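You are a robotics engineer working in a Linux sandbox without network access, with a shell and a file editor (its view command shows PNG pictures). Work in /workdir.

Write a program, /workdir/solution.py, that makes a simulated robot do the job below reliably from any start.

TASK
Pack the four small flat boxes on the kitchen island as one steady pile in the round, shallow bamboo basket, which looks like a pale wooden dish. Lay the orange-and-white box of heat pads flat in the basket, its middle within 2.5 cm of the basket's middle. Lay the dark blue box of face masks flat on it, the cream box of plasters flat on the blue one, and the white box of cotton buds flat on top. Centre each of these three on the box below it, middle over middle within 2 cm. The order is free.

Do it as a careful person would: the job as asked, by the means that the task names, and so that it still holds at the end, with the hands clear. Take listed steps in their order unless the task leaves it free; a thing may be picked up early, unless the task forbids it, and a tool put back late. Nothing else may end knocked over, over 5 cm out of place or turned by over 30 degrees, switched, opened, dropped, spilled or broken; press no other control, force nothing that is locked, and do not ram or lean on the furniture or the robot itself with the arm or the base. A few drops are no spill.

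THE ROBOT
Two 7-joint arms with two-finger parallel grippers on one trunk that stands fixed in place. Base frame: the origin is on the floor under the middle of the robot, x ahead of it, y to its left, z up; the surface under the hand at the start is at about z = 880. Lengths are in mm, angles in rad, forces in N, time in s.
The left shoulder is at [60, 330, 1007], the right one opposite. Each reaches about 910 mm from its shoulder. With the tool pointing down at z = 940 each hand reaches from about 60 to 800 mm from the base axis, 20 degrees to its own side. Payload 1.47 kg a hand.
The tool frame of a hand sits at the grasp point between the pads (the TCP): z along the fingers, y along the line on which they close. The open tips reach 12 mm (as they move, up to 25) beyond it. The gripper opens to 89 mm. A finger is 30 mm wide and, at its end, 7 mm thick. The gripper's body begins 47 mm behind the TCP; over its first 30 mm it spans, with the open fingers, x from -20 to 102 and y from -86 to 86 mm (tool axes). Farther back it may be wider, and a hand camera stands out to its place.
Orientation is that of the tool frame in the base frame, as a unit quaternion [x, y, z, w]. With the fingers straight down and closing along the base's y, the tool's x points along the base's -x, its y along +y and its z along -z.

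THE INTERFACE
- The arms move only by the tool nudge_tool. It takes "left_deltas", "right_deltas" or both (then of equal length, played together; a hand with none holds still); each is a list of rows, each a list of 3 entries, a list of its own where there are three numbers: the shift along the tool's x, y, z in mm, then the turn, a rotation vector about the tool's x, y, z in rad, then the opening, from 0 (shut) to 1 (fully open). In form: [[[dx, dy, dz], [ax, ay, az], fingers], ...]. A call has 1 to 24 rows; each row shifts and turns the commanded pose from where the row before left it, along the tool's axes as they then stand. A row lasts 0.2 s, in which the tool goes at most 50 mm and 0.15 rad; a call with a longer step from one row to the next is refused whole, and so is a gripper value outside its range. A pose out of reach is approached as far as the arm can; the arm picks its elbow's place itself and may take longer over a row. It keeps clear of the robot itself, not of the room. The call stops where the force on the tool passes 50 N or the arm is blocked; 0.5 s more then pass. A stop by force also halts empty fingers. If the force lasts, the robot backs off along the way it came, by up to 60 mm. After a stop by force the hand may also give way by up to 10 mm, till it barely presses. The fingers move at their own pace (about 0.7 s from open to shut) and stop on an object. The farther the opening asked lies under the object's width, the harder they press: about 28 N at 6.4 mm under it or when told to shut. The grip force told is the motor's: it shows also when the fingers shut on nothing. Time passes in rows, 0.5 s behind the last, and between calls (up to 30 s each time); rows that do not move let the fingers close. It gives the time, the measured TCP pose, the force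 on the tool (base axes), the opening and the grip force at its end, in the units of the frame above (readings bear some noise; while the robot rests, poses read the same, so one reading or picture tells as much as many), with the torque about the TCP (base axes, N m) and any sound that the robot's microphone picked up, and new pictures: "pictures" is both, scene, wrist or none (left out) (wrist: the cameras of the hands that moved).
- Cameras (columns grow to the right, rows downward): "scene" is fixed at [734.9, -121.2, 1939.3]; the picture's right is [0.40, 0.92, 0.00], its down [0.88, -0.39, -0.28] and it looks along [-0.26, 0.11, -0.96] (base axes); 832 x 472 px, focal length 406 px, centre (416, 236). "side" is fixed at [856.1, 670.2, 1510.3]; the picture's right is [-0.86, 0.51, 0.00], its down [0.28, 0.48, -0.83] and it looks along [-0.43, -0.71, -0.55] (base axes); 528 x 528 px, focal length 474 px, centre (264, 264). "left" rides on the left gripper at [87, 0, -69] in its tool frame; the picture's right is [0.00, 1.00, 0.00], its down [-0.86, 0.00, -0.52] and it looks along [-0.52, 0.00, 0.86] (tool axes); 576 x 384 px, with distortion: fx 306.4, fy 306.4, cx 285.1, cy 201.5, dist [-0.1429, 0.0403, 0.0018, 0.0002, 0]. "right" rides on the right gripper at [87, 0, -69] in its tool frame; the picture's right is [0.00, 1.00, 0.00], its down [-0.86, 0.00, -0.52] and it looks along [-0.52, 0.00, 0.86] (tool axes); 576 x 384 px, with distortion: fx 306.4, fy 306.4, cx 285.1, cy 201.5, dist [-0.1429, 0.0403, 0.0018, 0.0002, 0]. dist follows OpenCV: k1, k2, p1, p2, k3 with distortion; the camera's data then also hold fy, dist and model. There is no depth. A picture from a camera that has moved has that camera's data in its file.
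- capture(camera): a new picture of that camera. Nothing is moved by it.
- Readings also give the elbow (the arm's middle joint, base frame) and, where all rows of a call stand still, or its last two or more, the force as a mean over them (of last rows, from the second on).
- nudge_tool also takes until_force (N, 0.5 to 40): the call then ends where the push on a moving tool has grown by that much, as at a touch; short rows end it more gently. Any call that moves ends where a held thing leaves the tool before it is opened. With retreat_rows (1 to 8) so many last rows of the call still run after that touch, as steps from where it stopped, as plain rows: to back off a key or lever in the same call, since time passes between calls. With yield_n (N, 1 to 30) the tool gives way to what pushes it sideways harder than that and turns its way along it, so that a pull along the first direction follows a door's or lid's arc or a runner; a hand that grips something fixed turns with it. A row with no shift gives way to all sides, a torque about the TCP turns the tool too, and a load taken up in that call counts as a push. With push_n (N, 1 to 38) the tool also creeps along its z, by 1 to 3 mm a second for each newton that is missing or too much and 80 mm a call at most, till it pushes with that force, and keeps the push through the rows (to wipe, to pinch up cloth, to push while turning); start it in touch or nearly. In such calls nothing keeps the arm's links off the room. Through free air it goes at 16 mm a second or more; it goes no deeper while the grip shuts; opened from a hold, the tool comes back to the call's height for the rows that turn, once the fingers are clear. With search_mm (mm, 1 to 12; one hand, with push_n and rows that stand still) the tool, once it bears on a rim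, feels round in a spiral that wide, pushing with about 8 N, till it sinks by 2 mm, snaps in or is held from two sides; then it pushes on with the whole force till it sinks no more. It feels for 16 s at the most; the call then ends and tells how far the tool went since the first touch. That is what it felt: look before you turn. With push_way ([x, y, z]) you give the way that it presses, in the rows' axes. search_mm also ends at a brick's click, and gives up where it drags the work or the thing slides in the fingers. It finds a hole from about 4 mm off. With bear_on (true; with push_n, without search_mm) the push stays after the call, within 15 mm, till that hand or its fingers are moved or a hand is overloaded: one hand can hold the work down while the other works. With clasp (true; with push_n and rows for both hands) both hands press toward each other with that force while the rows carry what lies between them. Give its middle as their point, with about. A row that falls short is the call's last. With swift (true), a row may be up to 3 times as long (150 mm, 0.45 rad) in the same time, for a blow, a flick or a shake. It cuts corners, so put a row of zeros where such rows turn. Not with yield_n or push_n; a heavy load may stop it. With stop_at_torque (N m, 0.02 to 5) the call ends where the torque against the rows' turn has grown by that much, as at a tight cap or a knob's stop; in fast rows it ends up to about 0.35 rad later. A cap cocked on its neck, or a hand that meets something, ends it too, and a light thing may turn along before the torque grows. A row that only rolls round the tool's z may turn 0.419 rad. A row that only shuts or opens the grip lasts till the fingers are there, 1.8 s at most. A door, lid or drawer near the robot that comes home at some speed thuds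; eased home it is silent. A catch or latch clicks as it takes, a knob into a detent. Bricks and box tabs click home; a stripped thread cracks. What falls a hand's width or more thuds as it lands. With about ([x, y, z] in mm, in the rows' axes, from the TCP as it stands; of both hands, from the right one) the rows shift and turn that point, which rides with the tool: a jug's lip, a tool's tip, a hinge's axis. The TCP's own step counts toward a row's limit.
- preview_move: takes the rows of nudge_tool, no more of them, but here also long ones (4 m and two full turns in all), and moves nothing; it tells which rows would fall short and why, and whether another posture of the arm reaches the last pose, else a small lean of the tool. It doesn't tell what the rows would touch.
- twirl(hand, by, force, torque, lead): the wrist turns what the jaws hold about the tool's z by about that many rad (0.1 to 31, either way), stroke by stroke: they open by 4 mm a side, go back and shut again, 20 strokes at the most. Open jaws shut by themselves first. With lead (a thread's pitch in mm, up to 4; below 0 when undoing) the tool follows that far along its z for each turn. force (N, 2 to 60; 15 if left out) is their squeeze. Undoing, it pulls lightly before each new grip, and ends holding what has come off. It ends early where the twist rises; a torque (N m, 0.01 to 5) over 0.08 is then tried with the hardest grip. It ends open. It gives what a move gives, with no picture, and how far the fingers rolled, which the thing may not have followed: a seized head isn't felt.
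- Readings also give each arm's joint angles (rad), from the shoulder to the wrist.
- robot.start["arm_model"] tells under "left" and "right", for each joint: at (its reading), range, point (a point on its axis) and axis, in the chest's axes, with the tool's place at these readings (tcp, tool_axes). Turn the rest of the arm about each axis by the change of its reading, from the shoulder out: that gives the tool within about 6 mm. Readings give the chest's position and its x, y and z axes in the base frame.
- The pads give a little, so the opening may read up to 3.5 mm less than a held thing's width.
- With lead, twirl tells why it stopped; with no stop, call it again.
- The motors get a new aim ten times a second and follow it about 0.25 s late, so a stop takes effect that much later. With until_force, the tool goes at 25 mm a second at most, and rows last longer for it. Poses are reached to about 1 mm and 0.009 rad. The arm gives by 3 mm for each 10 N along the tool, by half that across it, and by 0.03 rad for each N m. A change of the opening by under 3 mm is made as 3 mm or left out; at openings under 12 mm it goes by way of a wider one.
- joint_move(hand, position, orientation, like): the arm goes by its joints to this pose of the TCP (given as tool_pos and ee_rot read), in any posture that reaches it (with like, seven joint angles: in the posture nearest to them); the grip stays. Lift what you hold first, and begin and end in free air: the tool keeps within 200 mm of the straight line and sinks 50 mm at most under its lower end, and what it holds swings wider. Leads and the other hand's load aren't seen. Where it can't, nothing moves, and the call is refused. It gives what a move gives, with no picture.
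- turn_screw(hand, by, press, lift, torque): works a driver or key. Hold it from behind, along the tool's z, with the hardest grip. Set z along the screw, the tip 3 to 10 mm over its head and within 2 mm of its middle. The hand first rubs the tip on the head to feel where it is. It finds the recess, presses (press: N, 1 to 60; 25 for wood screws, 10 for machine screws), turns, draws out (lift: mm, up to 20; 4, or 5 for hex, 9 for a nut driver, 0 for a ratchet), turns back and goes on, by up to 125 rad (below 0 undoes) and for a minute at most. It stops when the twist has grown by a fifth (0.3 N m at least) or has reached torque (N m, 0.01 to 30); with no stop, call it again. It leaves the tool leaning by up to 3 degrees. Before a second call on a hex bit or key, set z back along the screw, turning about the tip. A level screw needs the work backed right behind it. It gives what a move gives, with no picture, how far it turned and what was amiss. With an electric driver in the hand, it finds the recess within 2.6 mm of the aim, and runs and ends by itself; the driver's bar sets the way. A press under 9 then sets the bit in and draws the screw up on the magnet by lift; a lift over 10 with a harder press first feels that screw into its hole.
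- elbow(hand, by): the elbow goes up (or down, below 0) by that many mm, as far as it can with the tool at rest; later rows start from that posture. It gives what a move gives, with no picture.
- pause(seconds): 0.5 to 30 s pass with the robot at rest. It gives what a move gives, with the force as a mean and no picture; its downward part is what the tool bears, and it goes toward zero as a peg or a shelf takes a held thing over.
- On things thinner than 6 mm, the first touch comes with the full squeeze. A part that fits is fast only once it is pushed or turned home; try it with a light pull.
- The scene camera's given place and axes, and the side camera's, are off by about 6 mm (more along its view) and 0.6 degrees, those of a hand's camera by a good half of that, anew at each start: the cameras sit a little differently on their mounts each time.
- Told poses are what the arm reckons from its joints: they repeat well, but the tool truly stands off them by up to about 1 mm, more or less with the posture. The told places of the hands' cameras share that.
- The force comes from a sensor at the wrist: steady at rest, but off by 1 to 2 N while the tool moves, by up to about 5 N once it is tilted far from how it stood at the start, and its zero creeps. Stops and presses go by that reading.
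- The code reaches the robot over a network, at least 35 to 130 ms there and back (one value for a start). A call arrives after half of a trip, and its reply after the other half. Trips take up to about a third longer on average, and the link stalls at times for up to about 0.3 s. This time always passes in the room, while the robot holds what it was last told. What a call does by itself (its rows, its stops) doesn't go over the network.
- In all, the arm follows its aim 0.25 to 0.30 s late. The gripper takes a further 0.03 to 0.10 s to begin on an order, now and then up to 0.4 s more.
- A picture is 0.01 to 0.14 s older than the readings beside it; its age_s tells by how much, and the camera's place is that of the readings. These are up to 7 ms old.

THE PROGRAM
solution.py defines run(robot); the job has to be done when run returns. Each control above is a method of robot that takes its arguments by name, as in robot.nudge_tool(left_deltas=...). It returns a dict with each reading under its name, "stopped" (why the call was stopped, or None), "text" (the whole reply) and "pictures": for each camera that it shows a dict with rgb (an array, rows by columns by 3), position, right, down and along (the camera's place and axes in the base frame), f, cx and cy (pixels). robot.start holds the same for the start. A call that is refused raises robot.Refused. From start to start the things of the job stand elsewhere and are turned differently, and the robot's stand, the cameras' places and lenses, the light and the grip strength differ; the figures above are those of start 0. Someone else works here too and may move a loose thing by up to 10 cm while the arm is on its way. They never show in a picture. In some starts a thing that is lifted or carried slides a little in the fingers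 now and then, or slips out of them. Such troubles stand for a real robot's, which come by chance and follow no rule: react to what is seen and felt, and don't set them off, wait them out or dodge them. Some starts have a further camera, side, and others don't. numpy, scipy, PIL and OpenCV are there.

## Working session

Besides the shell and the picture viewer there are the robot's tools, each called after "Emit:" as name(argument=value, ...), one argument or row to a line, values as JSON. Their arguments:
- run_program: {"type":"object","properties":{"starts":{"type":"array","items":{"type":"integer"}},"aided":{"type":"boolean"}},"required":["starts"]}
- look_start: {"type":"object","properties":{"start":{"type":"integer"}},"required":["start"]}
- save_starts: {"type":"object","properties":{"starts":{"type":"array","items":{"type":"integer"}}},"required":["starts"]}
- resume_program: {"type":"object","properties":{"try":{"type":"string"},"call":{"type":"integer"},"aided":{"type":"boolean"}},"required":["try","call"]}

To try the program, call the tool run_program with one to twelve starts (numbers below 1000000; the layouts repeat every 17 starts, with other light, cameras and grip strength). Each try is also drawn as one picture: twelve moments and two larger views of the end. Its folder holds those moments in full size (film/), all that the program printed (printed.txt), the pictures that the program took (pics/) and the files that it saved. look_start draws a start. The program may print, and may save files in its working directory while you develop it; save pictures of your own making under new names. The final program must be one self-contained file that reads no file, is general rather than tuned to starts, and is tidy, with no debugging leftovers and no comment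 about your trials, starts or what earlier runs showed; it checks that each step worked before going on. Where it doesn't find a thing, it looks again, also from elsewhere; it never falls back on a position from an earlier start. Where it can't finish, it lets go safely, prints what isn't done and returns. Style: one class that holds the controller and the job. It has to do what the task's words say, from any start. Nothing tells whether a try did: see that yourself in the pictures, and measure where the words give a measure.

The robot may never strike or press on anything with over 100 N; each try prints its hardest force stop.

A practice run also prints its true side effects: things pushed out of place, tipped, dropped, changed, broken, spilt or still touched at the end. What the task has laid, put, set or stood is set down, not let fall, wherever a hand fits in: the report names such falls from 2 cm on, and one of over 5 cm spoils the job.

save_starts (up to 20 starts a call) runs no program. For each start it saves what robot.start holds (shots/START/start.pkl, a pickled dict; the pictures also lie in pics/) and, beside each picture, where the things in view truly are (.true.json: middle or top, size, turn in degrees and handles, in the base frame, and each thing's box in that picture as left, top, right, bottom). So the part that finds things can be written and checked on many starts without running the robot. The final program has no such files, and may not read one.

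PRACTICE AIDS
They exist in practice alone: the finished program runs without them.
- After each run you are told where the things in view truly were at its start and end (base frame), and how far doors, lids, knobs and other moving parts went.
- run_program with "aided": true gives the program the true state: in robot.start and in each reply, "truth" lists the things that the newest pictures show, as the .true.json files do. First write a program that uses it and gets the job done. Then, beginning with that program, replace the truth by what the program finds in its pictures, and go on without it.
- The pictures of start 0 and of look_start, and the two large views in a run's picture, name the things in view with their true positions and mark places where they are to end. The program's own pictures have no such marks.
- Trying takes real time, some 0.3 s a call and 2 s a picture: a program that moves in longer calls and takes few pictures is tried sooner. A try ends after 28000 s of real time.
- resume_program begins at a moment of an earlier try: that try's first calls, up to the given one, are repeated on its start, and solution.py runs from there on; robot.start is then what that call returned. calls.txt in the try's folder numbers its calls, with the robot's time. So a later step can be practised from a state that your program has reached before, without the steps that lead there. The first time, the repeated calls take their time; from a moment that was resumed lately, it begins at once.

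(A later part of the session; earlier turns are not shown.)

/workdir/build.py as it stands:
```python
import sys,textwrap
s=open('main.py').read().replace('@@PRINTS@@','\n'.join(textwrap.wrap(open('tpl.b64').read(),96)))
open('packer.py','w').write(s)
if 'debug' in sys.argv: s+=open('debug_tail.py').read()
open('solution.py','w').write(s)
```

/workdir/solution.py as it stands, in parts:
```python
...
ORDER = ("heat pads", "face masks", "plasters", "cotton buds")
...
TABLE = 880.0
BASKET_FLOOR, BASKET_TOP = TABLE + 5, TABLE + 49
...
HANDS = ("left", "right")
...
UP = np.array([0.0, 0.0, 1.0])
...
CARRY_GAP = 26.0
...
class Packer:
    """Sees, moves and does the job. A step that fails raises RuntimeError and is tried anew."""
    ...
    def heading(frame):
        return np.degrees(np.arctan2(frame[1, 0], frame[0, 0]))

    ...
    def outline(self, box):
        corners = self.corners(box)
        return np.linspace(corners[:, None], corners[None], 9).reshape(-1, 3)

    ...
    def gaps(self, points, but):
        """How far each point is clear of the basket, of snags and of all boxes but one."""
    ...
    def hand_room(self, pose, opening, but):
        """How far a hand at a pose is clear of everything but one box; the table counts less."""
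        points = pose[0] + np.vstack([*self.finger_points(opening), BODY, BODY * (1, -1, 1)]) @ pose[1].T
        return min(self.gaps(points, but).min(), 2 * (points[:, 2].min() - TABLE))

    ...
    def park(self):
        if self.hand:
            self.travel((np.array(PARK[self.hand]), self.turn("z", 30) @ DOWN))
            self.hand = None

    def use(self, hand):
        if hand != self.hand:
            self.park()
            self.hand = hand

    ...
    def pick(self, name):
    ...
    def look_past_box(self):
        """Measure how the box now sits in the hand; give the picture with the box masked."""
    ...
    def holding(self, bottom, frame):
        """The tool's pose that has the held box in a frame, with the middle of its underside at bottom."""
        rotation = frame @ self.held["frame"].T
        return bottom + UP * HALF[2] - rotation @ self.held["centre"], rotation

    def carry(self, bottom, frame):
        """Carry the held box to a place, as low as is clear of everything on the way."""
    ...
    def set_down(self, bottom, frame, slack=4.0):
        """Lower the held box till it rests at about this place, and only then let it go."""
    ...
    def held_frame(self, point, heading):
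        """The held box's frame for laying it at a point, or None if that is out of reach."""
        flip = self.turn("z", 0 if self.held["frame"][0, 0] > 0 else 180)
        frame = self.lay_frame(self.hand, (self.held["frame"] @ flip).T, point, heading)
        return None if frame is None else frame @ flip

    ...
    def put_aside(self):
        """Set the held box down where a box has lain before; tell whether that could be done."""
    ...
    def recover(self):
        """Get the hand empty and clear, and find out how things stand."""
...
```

Emit:
run_program(
  starts=[62,79,49,63,61,56,47,50,60,55,48,52],
)

```text
start 62: the program ran to its end; ended at 147 s after 91 calls; force stops 0; side effects: none; picture: runs/028_start62/film.png
truly, at the start (base frame, mm): heat pads box middle [265.0, 151.0, 894.0], turned 135.0 degrees; fruit basket top [569.0, 40.0, 885.0], turned -44.0 degrees; face masks box middle [412.0, 155.0, 894.0], turned 135.0 degrees; plasters box middle [694.0, -67.0, 894.0], turned 135.0 degrees; cotton buds box middle [815.0, -249.0, 894.0], turned 135.0 degrees; mandarin peel middle [565.0, 325.0, 884.0], turned 135.0 degrees; bamboo basket middle [569.0, 40.0, 904.0], turned -44.0 degrees; carrot top middle [619.0, 272.0, 894.0], turned 175.0 degrees; cabbage core middle [671.0, 220.0, 896.0], turned -145.0 degrees; utensil top drawer middle [481.0, 71.0, 748.0], slid to 0.0 (shut 0.0, open 276.0)
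truly, at the end (base frame, mm): heat pads box middle [572.0, 42.0, 899.0], turned 134.0 degrees; fruit basket top [569.0, 40.0, 885.0], turned -44.0 degrees; face masks box middle [575.0, 42.0, 927.0], turned 134.0 degrees; plasters box middle [574.0, 44.0, 955.0], turned 134.0 degrees; cotton buds box middle [575.0, 44.0, 983.0], turned 134.0 degrees; mandarin peel middle [565.0, 325.0, 884.0], turned 135.0 degrees; carrot top middle [619.0, 272.0, 894.0], turned 175.0 degrees
truly, parts that move: utensil top drawer slides from 0 (shut) to 276 (open) mm: 0 at the start, 0 to 0 on the way, 0 at the end; utensil second drawer slides from 0 (shut) to 276 (open) mm: 0 at the start, 0 to 0 on the way, 0 at the end; seasoning top drawer slides from 0 (shut) to 276 (open) mm: 0 at the start, 0 to 0 on the way, 0 at the end; release valve button slides from 0 (shut) to 3 (open) mm: -0 at the start, -0 to -0 on the way, -0 at the end; vacuum keeper lid turns from 0 (shut) to 100 (open) degrees: -0 at the start, -0 to -0 on the way, -0 at the end; vacuum pump slides from 0 (shut) to 34 (open) mm: -0 at the start, -0 to -0 on the way, -0 at the end
Done: the four boxes are piled in the basket.

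start 79: the program ran to its end; ended at 154 s after 92 calls; force stops 0; side effects: none; picture: runs/028_start79/film.png
truly, at the start (base frame, mm): heat pads box middle [265.0, 151.0, 894.0], turned 135.0 degrees; fruit basket top [569.0, 40.0, 885.0], turned -44.0 degrees; face masks box middle [412.0, 155.0, 894.0], turned 135.0 degrees; plasters box middle [694.0, -67.0, 894.0], turned 135.0 degrees; cotton buds box middle [815.0, -249.0, 894.0], turned 135.0 degrees; bamboo basket middle [569.0, 40.0, 904.0], turned -44.0 degrees; mandarin peel middle [565.0, 325.0, 884.0], turned 135.0 degrees; carrot top middle [619.0, 272.0, 894.0], turned 175.0 degrees; cabbage core middle [671.0, 220.0, 896.0], turned -145.0 degrees; utensil top drawer middle [481.0, 71.0, 748.0], slid to 0.0 (shut 0.0, open 276.0)
truly, at the end (base frame, mm): heat pads box middle [571.0, 40.0, 899.0], turned 135.0 degrees; fruit basket top [569.0, 40.0, 885.0], turned -44.0 degrees; face masks box middle [573.0, 40.0, 927.0], turned 135.0 degrees; plasters box middle [574.0, 42.0, 955.0], turned 135.0 degrees; cotton buds box middle [574.0, 44.0, 983.0], turned 135.0 degrees; mandarin peel middle [565.0, 325.0, 884.0], turned 135.0 degrees; carrot top middle [619.0, 272.0, 894.0], turned 175.0 degrees
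truly, parts that move: utensil top drawer slides from 0 (shut) to 276 (open) mm: 0 at the start, 0 to 0 on the way, 0 at the end; seasoning top drawer slides from 0 (shut) to 276 (open) mm: 0 at the start, 0 to 0 on the way, 0 at the end
Done: the four boxes are piled in the basket.

start 49: the program ran to its end; ended at 142 s after 84 calls; force stops 0; side effects: none; picture: runs/028_start49/film.png
truly, at the start (base frame, mm): heat pads box middle [370.0, 175.0, 894.0], turned 135.0 degrees; fruit basket top [587.0, 64.0, 885.0], turned 135.0 degrees; face masks box middle [464.0, 348.0, 894.0], turned 135.0 degrees; plasters box middle [861.0, -153.0, 894.0], turned 135.0 degrees; cotton buds box middle [748.0, -225.0, 894.0], turned 135.0 degrees; bamboo basket middle [587.0, 64.0, 904.0], turned 135.0 degrees; mandarin peel middle [565.0, 325.0, 884.0], turned 135.0 degrees; carrot top middle [619.0, 272.0, 894.0], turned 175.0 degrees; cabbage core middle [671.0, 220.0, 896.0], turned -145.0 degrees
truly, at the end (base frame, mm): heat pads box middle [587.0, 64.0, 899.0], turned 135.0 degrees; fruit basket top [587.0, 64.0, 885.0], turned 135.0 degrees; face masks box middle [587.0, 64.0, 927.0], turned 135.0 degrees; plasters box middle [589.0, 63.0, 955.0], turned 134.0 degrees; cotton buds box middle [590.0, 64.0, 983.0], turned 134.0 degrees; mandarin peel middle [565.0, 325.0, 884.0], turned 135.0 degrees; carrot top middle [619.0, 272.0, 894.0], turned 175.0 degrees
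truly, parts that move: utensil top drawer slides from 0 (shut) to 276 (open) mm: 0 at the start, 0 to 0 on the way, 0 at the end; utensil second drawer slides from 0 (shut) to 276 (open) mm: 0 at the start, 0 to 0 on the way, 0 at the end; vacuum keeper lid turns from 0 (shut) to 100 (open) degrees: -0 at the start, -0 to -0 on the way, -0 at the end; seasoning top drawer slides from 0 (shut) to 276 (open) mm: 0 at the start, 0 to 0 on the way, 0 at the end
Done: the four boxes are piled in the basket.

start 63: the program ran to its end; ended at 138 s after 85 calls; force stops 0; side effects: none; picture: runs/028_start63/film.png
truly, at the start (base frame, mm): heat pads box middle [289.0, 49.0, 894.0], turned 135.0 degrees; fruit basket top [516.0, -24.0, 885.0], turned 48.0 degrees; face masks box middle [390.0, 158.0, 894.0], turned 135.0 degrees; plasters box middle [841.0, -204.0, 894.0], turned 135.0 degrees; cotton buds box middle [664.0, -165.0, 894.0], turned 135.0 degrees; bamboo basket middle [516.0, -24.0, 904.0], turned 48.0 degrees; mandarin peel middle [530.0, 290.0, 884.0], turned 135.0 degrees; carrot top middle [583.0, 237.0, 894.0], turned 175.0 degrees; cabbage core middle [635.0, 185.0, 896.0], turned -145.0 degrees
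truly, at the end (base frame, mm): heat pads box middle [515.0, -22.0, 899.0], turned 135.0 degrees; fruit basket top [516.0, -24.0, 885.0], turned 48.0 degrees; face masks box middle [516.0, -21.0, 927.0], turned 135.0 degrees; plasters box middle [517.0, -21.0, 955.0], turned 135.0 degrees; cotton buds box middle [520.0, -19.0, 983.0], turned 135.0 degrees; mandarin peel middle [530.0, 290.0, 884.0], turned 135.0 degrees; carrot top middle [583.0, 237.0, 894.0], turned 175.0 degrees; sesame pot middle [672.0, 481.0, 908.0], turned 135.0 degrees
truly, parts that move: utensil top drawer slides from 0 (shut) to 276 (open) mm: 0 at the start, 0 to 0 on the way, 0 at the end; utensil second drawer slides from 0 (shut) to 276 (open) mm: 0 at the start, 0 to 0 on the way, 0 at the end; seasoning top drawer slides from 0 (shut) to 276 (open) mm: 0 at the start, 0 to 0 on the way, 0 at the end; vacuum keeper lid turns from 0 (shut) to 100 (open) degrees: -0 at the start, -0 to -0 on the way, -0 at the end
Done: the four boxes are piled in the basket.

start 61: the program ran to its end; ended at 143 s after 89 calls; force stops 0; side effects: none; picture: runs/028_start61/film.png
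truly, at the start (base frame, mm): heat pads box middle [426.0, 206.0, 894.0], turned 135.0 degrees; fruit basket top [587.0, 6.0, 885.0], turned -141.0 degrees; face masks box middle [463.0, 342.0, 894.0], turned 135.0 degrees; plasters box middle [717.0, -242.0, 894.0], turned 135.0 degrees; cotton buds box middle [700.0, -141.0, 894.0], turned 135.0 degrees; bamboo basket middle [587.0, 6.0, 904.0], turned -141.0 degrees; utensil top drawer middle [481.0, 71.0, 748.0], slid to 0.0 (shut 0.0, open 276.0); mandarin peel middle [565.0, 325.0, 884.0], turned 135.0 degrees; carrot top middle [619.0, 272.0, 894.0], turned 175.0 degrees
truly, at the end (base frame, mm): heat pads box middle [588.0, 6.0, 899.0], turned 135.0 degrees; fruit basket top [587.0, 6.0, 885.0], turned -140.0 degrees; face masks box middle [589.0, 9.0, 927.0], turned 134.0 degrees; plasters box middle [591.0, 12.0, 955.0], turned 134.0 degrees; cotton buds box middle [593.0, 13.0, 983.0], turned 134.0 degrees; mandarin peel middle [565.0, 325.0, 884.0], turned 135.0 degrees; carrot top middle [619.0, 272.0, 894.0], turned 175.0 degrees
truly, parts that move: utensil top drawer slides from 0 (shut) to 276 (open) mm: 0 at the start, 0 to 0 on the way, 0 at the end; utensil second drawer slides from 0 (shut) to 276 (open) mm: 0 at the start, 0 to 0 on the way, 0 at the end; seasoning top drawer slides from 0 (shut) to 276 (open) mm: 0 at the start, 0 to 0 on the way, 0 at the end; seasoning middle drawer slides from 0 (shut) to 276 (open) mm: 0 at the start, 0 to 0 on the way, 0 at the end
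Done: the four boxes are piled in the basket.

start 56: the program ran to its end; ended at 137 s after 84 calls; force stops 0; side effects: none; picture: runs/028_start56/film.png
truly, at the start (base frame, mm): heat pads box middle [275.0, 138.0, 894.0], turned 135.0 degrees; fruit basket top [546.0, 41.0, 885.0], turned 40.0 degrees; face masks box middle [349.0, 81.0, 894.0], turned 135.0 degrees; plasters box middle [770.0, -90.0, 894.0], turned 135.0 degrees; cotton buds box middle [693.0, -185.0, 894.0], turned 135.0 degrees; bamboo basket middle [546.0, 41.0, 904.0], turned 40.0 degrees; mandarin peel middle [565.0, 325.0, 884.0], turned 135.0 degrees; carrot top middle [619.0, 272.0, 894.0], turned 175.0 degrees; cabbage core middle [671.0, 220.0, 896.0], turned -145.0 degrees
truly, at the end (base frame, mm): heat pads box middle [548.0, 41.0, 899.0], turned 135.0 degrees; fruit basket top [546.0, 41.0, 885.0], turned 40.0 degrees; face masks box middle [550.0, 42.0, 927.0], turned 135.0 degrees; plasters box middle [550.0, 44.0, 955.0], turned 135.0 degrees; cotton buds box middle [550.0, 46.0, 983.0], turned 135.0 degrees; mandarin peel middle [565.0, 325.0, 884.0], turned 135.0 degrees; carrot top middle [619.0, 272.0, 894.0], turned 175.0 degrees
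truly, parts that move: utensil top drawer slides from 0 (shut) to 276 (open) mm: 0 at the start, 0 to 0 on the way, 0 at the end; utensil second drawer slides from 0 (shut) to 276 (open) mm: 0 at the start, 0 to 0 on the way, 0 at the end; seasoning top drawer slides from 0 (shut) to 276 (open) mm: 0 at the start, 0 to 0 on the way, 0 at the end; vacuum keeper lid turns from 0 (shut) to 100 (open) degrees: -0 at the start, -0 to -0 on the way, -0 at the end
Done: the four boxes are piled in the basket.

start 47: the program ran to its end; ended at 134 s after 84 calls; force stops 0; side effects: none; picture: runs/028_start47/film.png
truly, at the start (base frame, mm): heat pads box middle [310.0, 24.0, 894.0], turned 135.0 degrees; fruit basket top [552.0, -25.0, 885.0], turned -46.0 degrees; face masks box middle [418.0, 87.0, 894.0], turned 135.0 degrees; plasters box middle [754.0, -286.0, 894.0], turned 135.0 degrees; cotton buds box middle [668.0, -214.0, 894.0], turned 135.0 degrees; bamboo basket middle [552.0, -25.0, 904.0], turned -46.0 degrees; mandarin peel middle [565.0, 255.0, 884.0], turned 135.0 degrees; carrot top middle [619.0, 202.0, 894.0], turned 175.0 degrees; cabbage core middle [671.0, 149.0, 896.0], turned -145.0 degrees
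truly, at the end (base frame, mm): heat pads box middle [554.0, -25.0, 899.0], turned 134.0 degrees; fruit basket top [552.0, -25.0, 885.0], turned -46.0 degrees; face masks box middle [556.0, -23.0, 927.0], turned 134.0 degrees; plasters box middle [557.0, -21.0, 955.0], turned 134.0 degrees; cotton buds box middle [560.0, -18.0, 983.0], turned 133.0 degrees; mandarin peel middle [565.0, 255.0, 884.0], turned 135.0 degrees
truly, parts that move: utensil top drawer slides from 0 (shut) to 276 (open) mm: 0 at the start, 0 to 0 on the way, 0 at the end
Done: the four boxes are piled in the basket.

start 50: the program ran to its end; ended at 152 s after 95 calls; force stops 0; side effects: none; picture: runs/028_start50/film.png
truly, at the start (base frame, mm): heat pads box middle [258.0, 81.0, 894.0], turned 135.0 degrees; fruit basket top [452.0, -15.0, 885.0], turned 50.0 degrees; face masks box middle [354.0, 305.0, 894.0], turned 135.0 degrees; plasters box middle [631.0, -80.0, 894.0], turned 135.0 degrees; cotton buds box middle [676.0, -199.0, 894.0], turned 135.0 degrees; bamboo basket middle [452.0, -15.0, 904.0], turned 50.0 degrees; mandarin peel middle [495.0, 325.0, 884.0], turned 135.0 degrees; carrot top middle [548.0, 272.0, 894.0], turned 175.0 degrees; cabbage core middle [600.0, 220.0, 896.0], turned -145.0 degrees; utensil top drawer middle [410.0, 71.0, 748.0], slid to 0.0 (shut 0.0, open 276.0); wooden pestle middle [672.0, 219.0, 891.0], turned 143.0 degrees
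truly, at the end (base frame, mm): heat pads box middle [453.0, -17.0, 899.0], turned 135.0 degrees; fruit basket top [452.0, -15.0, 885.0], turned 50.0 degrees; face masks box middle [454.0, -16.0, 927.0], turned 135.0 degrees; plasters box middle [455.0, -14.0, 955.0], turned 135.0 degrees; cotton buds box middle [456.0, -12.0, 983.0], turned 134.0 degrees; mandarin peel middle [495.0, 325.0, 884.0], turned 135.0 degrees; carrot top middle [548.0, 272.0, 894.0], turned 175.0 degrees; sesame pot middle [636.0, 516.0, 908.0], turned 135.0 degrees
truly, parts that move: utensil top drawer slides from 0 (shut) to 276 (open) mm: 0 at the start, 0 to 0 on the way, 0 at the end; utensil second drawer slides from 0 (shut) to 276 (open) mm: 0 at the start, 0 to 0 on the way, 0 at the end; seasoning top drawer slides from 0 (shut) to 276 (open) mm: 0 at the start, 0 to 0 on the way, 0 at the end
Done: the four boxes are piled in the basket.

start 60: the program ran to its end; ended at 142 s after 84 calls; force stops 0; side effects: none; picture: runs/028_start60/film.png
truly, at the start (base frame, mm): heat pads box middle [409.0, 132.0, 894.0], turned 135.0 degrees; fruit basket top [557.0, -47.0, 885.0], turned -149.0 degrees; face masks box middle [457.0, 259.0, 894.0], turned 135.0 degrees; plasters box middle [686.0, -249.0, 894.0], turned 135.0 degrees; cotton buds box middle [785.0, -280.0, 894.0], turned 135.0 degrees; mandarin peel middle [565.0, 255.0, 884.0], turned 135.0 degrees; bamboo basket middle [557.0, -47.0, 904.0], turned -149.0 degrees; carrot top middle [619.0, 202.0, 894.0], turned 175.0 degrees; cabbage core middle [671.0, 149.0, 896.0], turned -145.0 degrees; utensil top drawer middle [481.0, 0.0, 748.0], slid to 0.0 (shut 0.0, open 276.0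); wooden pestle middle [742.0, 148.0, 891.0], turned 143.0 degrees
truly, at the end (base frame, mm): heat pads box middle [557.0, -42.0, 899.0], turned 135.0 degrees; fruit basket top [557.0, -47.0, 885.0], turned -149.0 degrees; face masks box middle [558.0, -42.0, 927.0], turned 134.0 degrees; plasters box middle [560.0, -42.0, 955.0], turned 134.0 degrees; cotton buds box middle [562.0, -42.0, 983.0], turned 134.0 degrees; mandarin peel middle [565.0, 255.0, 884.0], turned 135.0 degrees
truly, parts that move: utensil top drawer slides from 0 (shut) to 276 (open) mm: 0 at the start, 0 to 0 on the way, 0 at the end
Done: the four boxes are piled in the basket.

start 55: the program ran to its end; ended at 143 s after 84 calls; force stops 0; side effects: none; picture: runs/028_start55/film.png
truly, at the start (base frame, mm): heat pads box middle [341.0, 79.0, 894.0], turned 135.0 degrees; fruit basket top [538.0, -101.0, 885.0], turned -66.0 degrees; face masks box middle [441.0, 151.0, 894.0], turned 135.0 degrees; plasters box middle [793.0, -157.0, 894.0], turned 135.0 degrees; cotton buds box middle [677.0, -331.0, 894.0], turned 135.0 degrees; bamboo basket middle [538.0, -101.0, 904.0], turned -66.0 degrees; mandarin peel middle [565.0, 255.0, 884.0], turned 135.0 degrees; carrot top middle [619.0, 202.0, 894.0], turned 175.0 degrees; cabbage core middle [671.0, 149.0, 896.0], turned -145.0 degrees; utensil top drawer middle [481.0, 0.0, 748.0], slid to 0.0 (shut 0.0, open 276.0); wooden pestle middle [742.0, 148.0, 891.0], turned 143.0 degrees
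truly, at the end (base frame, mm): heat pads box middle [541.0, -101.0, 899.0], turned 135.0 degrees; fruit basket top [538.0, -101.0, 885.0], turned -66.0 degrees; face masks box middle [544.0, -102.0, 927.0], turned 135.0 degrees; plasters box middle [548.0, -100.0, 955.0], turned 135.0 degrees; cotton buds box middle [549.0, -97.0, 983.0], turned 135.0 degrees; mandarin peel middle [565.0, 255.0, 884.0], turned 135.0 degrees
truly, parts that move: utensil top drawer slides from 0 (shut) to 276 (open) mm: 0 at the start, 0 to 0 on the way, 0 at the end; utensil second drawer slides from 0 (shut) to 276 (open) mm: 0 at the start, 0 to 0 on the way, 0 at the end
Done: the four boxes are piled in the basket.

start 48: the program ran to its end; ended at 134 s after 84 calls; force stops 0; side effects: none; picture: runs/028_start48/film.png
truly, at the start (base frame, mm): heat pads box middle [264.0, 82.0, 894.0], turned 135.0 degrees; fruit basket top [505.0, -25.0, 885.0], turned -47.0 degrees; face masks box middle [363.0, 151.0, 894.0], turned 135.0 degrees; plasters box middle [810.0, -197.0, 894.0], turned 135.0 degrees; cotton buds box middle [639.0, -305.0, 894.0], turned 135.0 degrees; bamboo basket middle [505.0, -25.0, 904.0], turned -47.0 degrees; mandarin peel middle [530.0, 290.0, 884.0], turned 135.0 degrees; carrot top middle [583.0, 237.0, 894.0], turned 175.0 degrees; cabbage core middle [635.0, 185.0, 896.0], turned -145.0 degrees; utensil top drawer middle [446.0, 35.0, 748.0], slid to 0.0 (shut 0.0, open 276.0); wooden pestle middle [707.0, 184.0, 891.0], turned 143.0 degrees; radish grating dish middle [742.0, 57.0, 892.0], turned 135.0 degrees
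truly, at the end (base frame, mm): heat pads box middle [506.0, -23.0, 899.0], turned 135.0 degrees; fruit basket top [505.0, -25.0, 885.0], turned -47.0 degrees; face masks box middle [505.0, -20.0, 927.0], turned 135.0 degrees; plasters box middle [504.0, -16.0, 955.0], turned 135.0 degrees; cotton buds box middle [505.0, -15.0, 983.0], turned 135.0 degrees; mandarin peel middle [530.0, 290.0, 884.0], turned 135.0 degrees; carrot top middle [583.0, 237.0, 894.0], turned 175.0 degrees; sesame pot middle [672.0, 481.0, 908.0], turned 135.0 degrees
truly, parts that move: utensil top drawer slides from 0 (shut) to 276 (open) mm: 0 at the start, 0 to 0 on the way, 0 at the end; utensil second drawer slides from 0 (shut) to 276 (open) mm: 0 at the start, 0 to 0 on the way, 0 at the end; seasoning top drawer slides from 0 (shut) to 276 (open) mm: 0 at the start, 0 to 0 on the way, 0 at the end; vacuum keeper lid turns from 0 (shut) to 100 (open) degrees: -0 at the start, -0 to -0 on the way, -0 at the end; seasoning middle drawer slides from 0 (shut) to 276 (open) mm: 0 at the start, 0 to 0 on the way, 0 at the end
Done: the four boxes are piled in the basket.

start 52: the program ran to its end; ended at 135 s after 83 calls; force stops 0; side effects: none; picture: runs/028_start52/film.png
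truly, at the start (base frame, mm): heat pads box middle [284.0, 123.0, 894.0], turned 135.0 degrees; fruit basket top [489.0, -32.0, 885.0], turned -137.0 degrees; face masks box middle [405.0, 163.0, 894.0], turned 135.0 degrees; plasters box middle [748.0, -158.0, 894.0], turned 135.0 degrees; cotton buds box middle [702.0, -299.0, 894.0], turned 135.0 degrees; bamboo basket middle [489.0, -32.0, 904.0], turned -137.0 degrees; mandarin peel middle [530.0, 290.0, 884.0], turned 135.0 degrees; carrot top middle [583.0, 237.0, 894.0], turned 175.0 degrees; cabbage core middle [635.0, 185.0, 896.0], turned -145.0 degrees; utensil top drawer middle [446.0, 35.0, 748.0], slid to 0.0 (shut 0.0, open 276.0)
truly, at the end (base frame, mm): heat pads box middle [489.0, -31.0, 899.0], turned 135.0 degrees; fruit basket top [489.0, -32.0, 885.0], turned -137.0 degrees; face masks box middle [491.0, -30.0, 927.0], turned 135.0 degrees; plasters box middle [494.0, -27.0, 955.0], turned 134.0 degrees; cotton buds box middle [495.0, -25.0, 983.0], turned 134.0 degrees; mandarin peel middle [530.0, 290.0, 884.0], turned 135.0 degrees; carrot top middle [583.0, 237.0, 894.0], turned 175.0 degrees; sesame pot middle [672.0, 481.0, 908.0], turned 135.0 degrees
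truly, parts that move: utensil top drawer slides from 0 (shut) to 276 (open) mm: 0 at the start, 0 to 0 on the way, 0 at the end; utensil second drawer slides from 0 (shut) to 276 (open) mm: 0 at the start, 0 to 0 on the way, 0 at the end; seasoning top drawer slides from 0 (shut) to 276 (open) mm: 0 at the start, 0 to 0 on the way, 0 at the end; vacuum keeper lid turns from 0 (shut) to 100 (open) degrees: -0 at the start, -0 to -0 on the way, -0 at the end
Done: the four boxes are piled in the basket.
```

```bash
cd /workdir && python3 events.py 028; grep -n -A12 -B6 make_room runs/028_start62/trace.txt | cut -c1-200 | head -50
```

```text
028_start47 heat(-2.5,9.6,1) face(-1.7,9.5,1) plas(-4.2,11.6,10) cott(-3.3,9.7,1) left 9.5,9.4,9.2,9.4 | 
028_start48 heat(-2.0,9.4,0) face(-1.6,9.8,1) plas(-6.0,13.5,26) cott(-1.8,8.7,2) left 9.1,9.2,10.2,9.9 | 
028_start49 heat(-1.6,7.7,1) face(0.0,8.5,1) plas(-11.1,9.8,45) cott(-1.9,10.7,7) left 10.0,10.0,9.4,9.4 | 
028_start50 heat(24.3,12.7,6) face(-1.3,14.9,1) plas(-1.5,8.6,1) cott(-2.0,14.8,1) left 10.0,10.1,10.0,9.4 | MISS:heat@16 slide:True
028_start52 heat(-1.9,8.5,0) face(-2.3,13.7,0) plas(-3.9,12.9,10) cott(-1.1,9.3,0) left 9.9,9.2,9.0,9.3 | 
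028_start55 heat(-2.9,11.4,0) face(-3.0,10.6,0) plas(-6.2,13.2,23) cott(-1.9,9.0,2) left 7.6,7.9,10.0,9.6 | 
028_start56 heat(-1.5,9.0,1) face(-1.6,9.5,0) plas(-6.2,13.8,22) cott(-2.1,17.0,2) left 9.4,9.9,8.9,9.1 | 
028_start60 heat(-1.6,7.8,2) face(-0.9,8.2,1) plas(-1.7,8.7,1) cott(-4.4,12.5,19) left 10.8,10.5,9.7,9.4 | 
028_start61 heat(-1.5,9.2,1) face(-2.1,9.2,1) plas(15.4,8.0,1) cott(-2.4,9.3,1) left 9.4,9.2,10.1,9.5 | MISS:heat@16
028_start62 heat(-2.8,9.0,2) face(-1.5,8.1,1) plas(-3.8,19.2,7) cott(-9.0,14.2,28) left 10.2,10.2,8.0,8.1 | slide:True
028_start63 heat(-0.9,8.4,1) face(-0.2,7.7,0) plas(-9.5,10.9,36) cott(-1.9,9.3,1) left 10.7,11.0,9.4,9.4 | 
028_start79 heat(-1.2,8.6,1) face(-1.8,8.6,0) plas(-4.0,13.4,7) cott(-7.1,13.3,27) left 10.0,9.9,9.5,9.6 | slide:True
53-46 78.0 sweep (plasters) -> None 
54-46 78.0 choose_hand (<plasters [691.4, -66.8, 894.0] h45 l0.0 s0.93>) -> (right, R(h45 l0), R(h0 l3)) 
55-49 85.7 find_box (view, plasters, [691.4, -66.8, 908.0], (130, 130), R(h0 l0)) -> <plasters [692.9, -68.5, 894.0] h45 l0.0 s0.92> 
56-49 85.7 choose_hand (<plasters [692.9, -68.5, 894.0] h45 l0.0 s0.92>) -> (right, R(h45 l0), R(h0 l3)) 
57-51 88.0 find_box (view, plasters, [692.9, -68.5, 908.0], (20, 20), R(h0 l0)) -> <plasters [693.4, -67.8, 894.0] h45 l0.0 s0.95> 
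58-52 92.3 feel (([702.4, -59.0, 927.6], R(h45 l6)), 3, 11) -> 4.7 [-0.1, -0.4, 0.9] stopped in row 16 
59:54 95.3 make_room (<plasters [692.9, -68.5, 894.0] h45 l0.0 s0.92>, R(h45 l0), -3.1) -> True 
60-54 95.3 choose_hand (<plasters [702.8, -78.4, 894.0] h45 l0.0 s0.92>) -> (right, R(h45 l0), R(h0 l6)) 
61-56 97.1 find_box (view, plasters, [702.8, -78.4, 908.0], (130, 130), R(h0 l0)) -> <plasters [702.4, -78.9, 894.0] h45 l0.0 s0.92> 
62-56 97.1 choose_hand (<plasters [702.4, -78.9, 894.0] h45 l0.0 s0.92>) -> (right, R(h45 l0), R(h0 l6)) 
63-   plan (7.0, [702.4, -78.9, 909.3], 84.0)
64-58 99.1 find_box (view, plasters, [702.4, -78.9, 908.0], (25, 25), R(h0 l0)) -> <plasters [702.6, -78.7, 894.0] h45 l0.0 s0.95> 
65-59 102.4 feel (([702.6, -78.7, 909.3], R(h45 l6)), 6, 3) -> 0.8 [0.0, -0.3, 0.0] None
66-60 102.4 still_there (view, <plasters [702.6, -78.7, 894.0] h45 l0.0 s0.95>) -> True 
67-60 102.4 reach_round (<plasters [702.4, -78.9, 894.0] h45 l0.0 s0.92>, R(h45 l0), R(h0 l6)) -> True 
68-61 104.0 pick (plasters) -> None 
69-63 107.7 look_past_box () -> view <plasters [-4.0, 0.3, 19.2] h0 l7.2 s0.00>
70-63 107.7 still_there (view, <face masks [573.1, 41.6, 927.0] h44 l0.0 s0.97>) -> True 
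71-63 107.7 see_support (R(h44 l0)) -> True 
```

View /workdir/runs/028_start62/film.png

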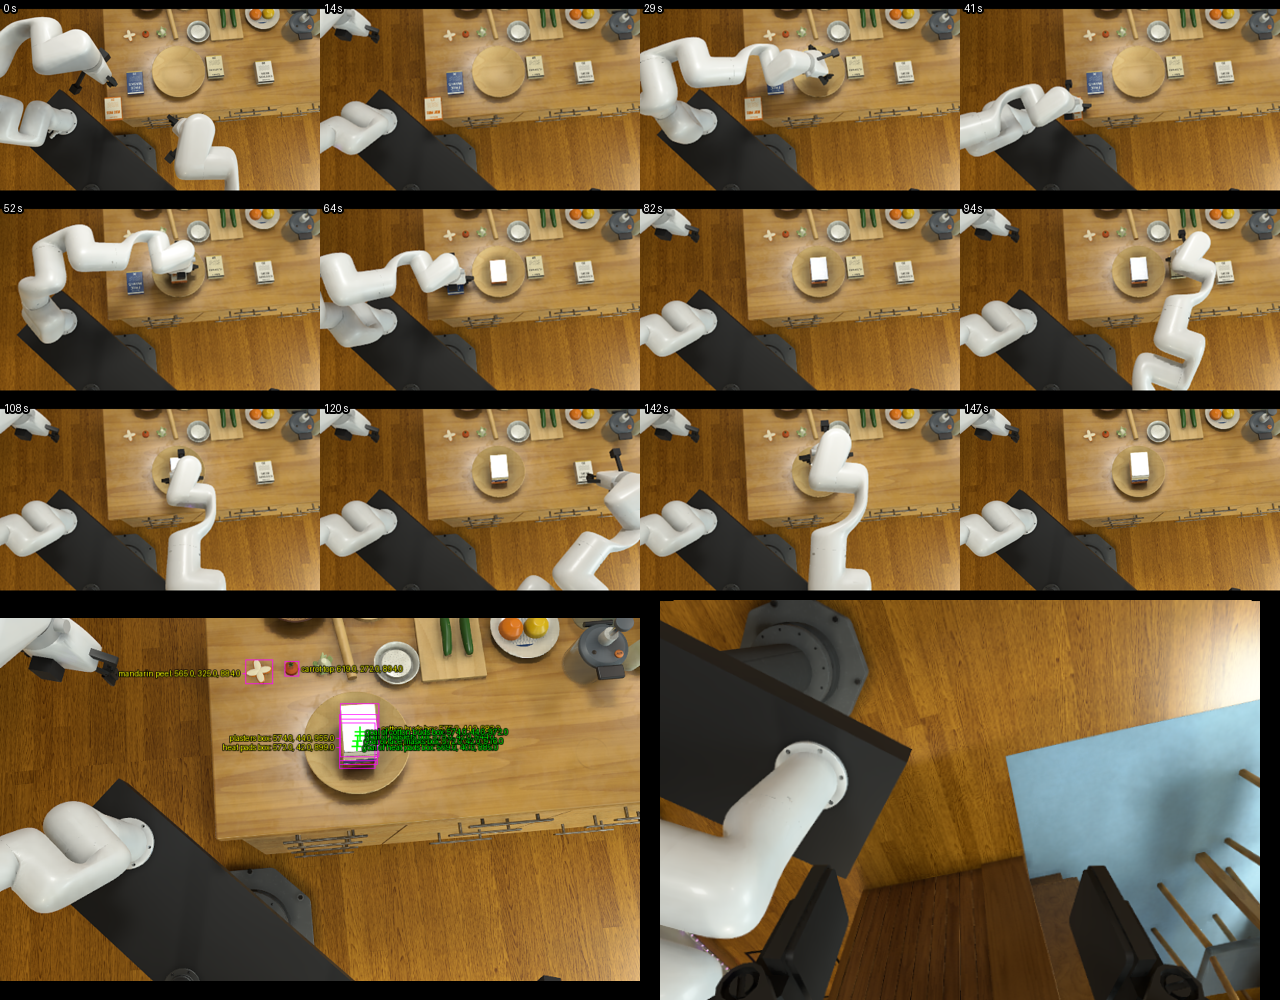

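```bash
cd /workdir && sed -n 12,34p runs/028_start50/trace.txt | cut -c1-190; cat > turn_tail.py <<'E'


_run = run
def run(robot):
    import os, re
    seed = int(re.search(r'start(\d+)', os.getcwd()).group(1))
    rng = np.random.default_rng(seed + 77)
    P = Packer(robot)
    for hand in HANDS: P.use(hand)
    P.recover()
    for name in ORDER:
        try:
            P.pick(name)
            spot = P.spots[0]
            for k in range(60):
                turn = rng.uniform(-90, 90)
                bottom = np.r_[spot['centre'][:2] + rng.uniform(-12, 12, 2), TABLE]
                want = P.heading(spot['frame']) + turn
                frame = P.held_frame(bottom, want)
                if frame is None or abs(np.cos(np.radians(P.heading(frame) - want))) < 0.99: continue
                box = dict(spot, centre=bottom + UP * 14, frame=frame)
                if min(P.gaps(P.outline(box), name).min(), P.hand_room(P.holding(bottom, frame), 77, name)) > 3: break
            else:
                turn, bottom = 0, np.r_[spot['centre'][:2], TABLE]; frame = P.held_frame(bottom, P.heading(spot['frame']))
            P.carry(np.r_[bottom[:2], BASKET_TOP + CARRY_GAP], frame)
            P.look_past_box()
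            if not P.set_down(bottom, frame, slack=10): P.put_aside()
            print('TURNED', name, round(turn))
        except RuntimeError as e:
            print('prep failed', name, e); P.recover()
    P.park()
    now = P.readings
    init = Packer.__init__
    def new_init(self, r): init(self, r); self.readings = now
    Packer.__init__ = new_init
    _run(robot)
E
python3 build.py debug && cat turn_tail.py >> solution.py
```

```text
14 34.5 choose_hand (<heat pads [256.8, 81.3, 894.0] h45 l0.0 s0.97>) -> (left, R(h45 l0), R(h0 l0)) 
   plan (7.0, [256.8, 81.3, 901.7], 84.0)
16 36.8 find_box (view, heat pads, [256.8, 81.3, 908.0], (25, 25), R(h0 l0)) -> None 
16 36.8 reach_round (<heat pads [256.8, 81.3, 894.0] h45 l0.0 s0.97>, R(h45 l0), R(h0 l0)) -> False 
16 36.8 choose_hand (<heat pads [256.8, 81.3, 894.0] h45 l0.0 s0.97>) -> (left, R(h45 l0), R(h0 l0)) 
18 38.6 find_box (view, heat pads, [256.8, 81.3, 908.0], (130, 130), R(h0 l0)) -> <heat pads [318.7, 61.7, 894.0] h45 l0.0 s0.94> 
18 38.6 choose_hand (<heat pads [318.7, 61.7, 894.0] h45 l0.0 s0.94>) -> (left, R(h45 l0), R(h0 l0)) 
20 41.0 find_box (view, heat pads, [318.7, 61.7, 908.0], (20, 20), R(h0 l0)) -> <heat pads [318.7, 61.6, 894.0] h45 l0.0 s0.94> 
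21 45.2 feel (([318.7, 61.7, 926.1], R(h45 l0)), 3, 11) -> 6.6 [-0.1, -0.6, 0.7] stopped in row 16 
23 48.8 make_room (<heat pads [318.7, 61.7, 894.0] h45 l0.0 s0.94>, R(h45 l0), -7.8) -> True 
23 48.8 choose_hand (<heat pads [294.7, 57.4, 894.0] h45 l0.0 s0.94>) -> (left, R(h45 l0), R(h0 l0)) 
25 50.5 find_box (view, heat pads, [294.7, 57.4, 908.0], (130, 130), R(h0 l0)) -> <heat pads [295.7, 57.4, 894.0] h45 l0.0 s0.97> 
25 50.5 choose_hand (<heat pads [295.7, 57.4, 894.0] h45 l0.0 s0.97>) -> (left, R(h45 l0), R(h0 l0)) 
   plan (7.0, [278.7, 40.4, 901.7], 84.0)
27 52.6 find_box (view, heat pads, [295.7, 57.4, 908.0], (25, 25), R(h0 l0)) -> <heat pads [296.2, 57.2, 894.0] h45 l0.0 s0.98> 
28 55.9 feel (([279.2, 40.2, 901.7], R(h45 l0)), 6, 3) -> 0.6 [-0.2, -0.4, 0.2] None
29 55.9 still_there (view, <heat pads [296.2, 57.2, 894.0] h45 l0.0 s0.98>) -> True 
29 55.9 reach_round (<heat pads [295.7, 57.4, 894.0] h45 l0.0 s0.97>, R(h45 l0), R(h0 l0)) -> True 
30 57.6 pick (heat pads) -> None 
32 61.0 look_past_box () -> view <heat pads [24.4, -0.7, 12.4] h0 l5.4 s0.00>
32 61.0 find_basket (view, [451.0, -16.5, 924.0], (5, 5)) -> [451.0, -15.0, 924.0] 
32 61.0 see_support (R(h45 l0)) -> True 
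34 62.6 look_past_box () -> view <heat pads [24.3, -1.0, 12.7] h0 l5.6 s0.00>
```

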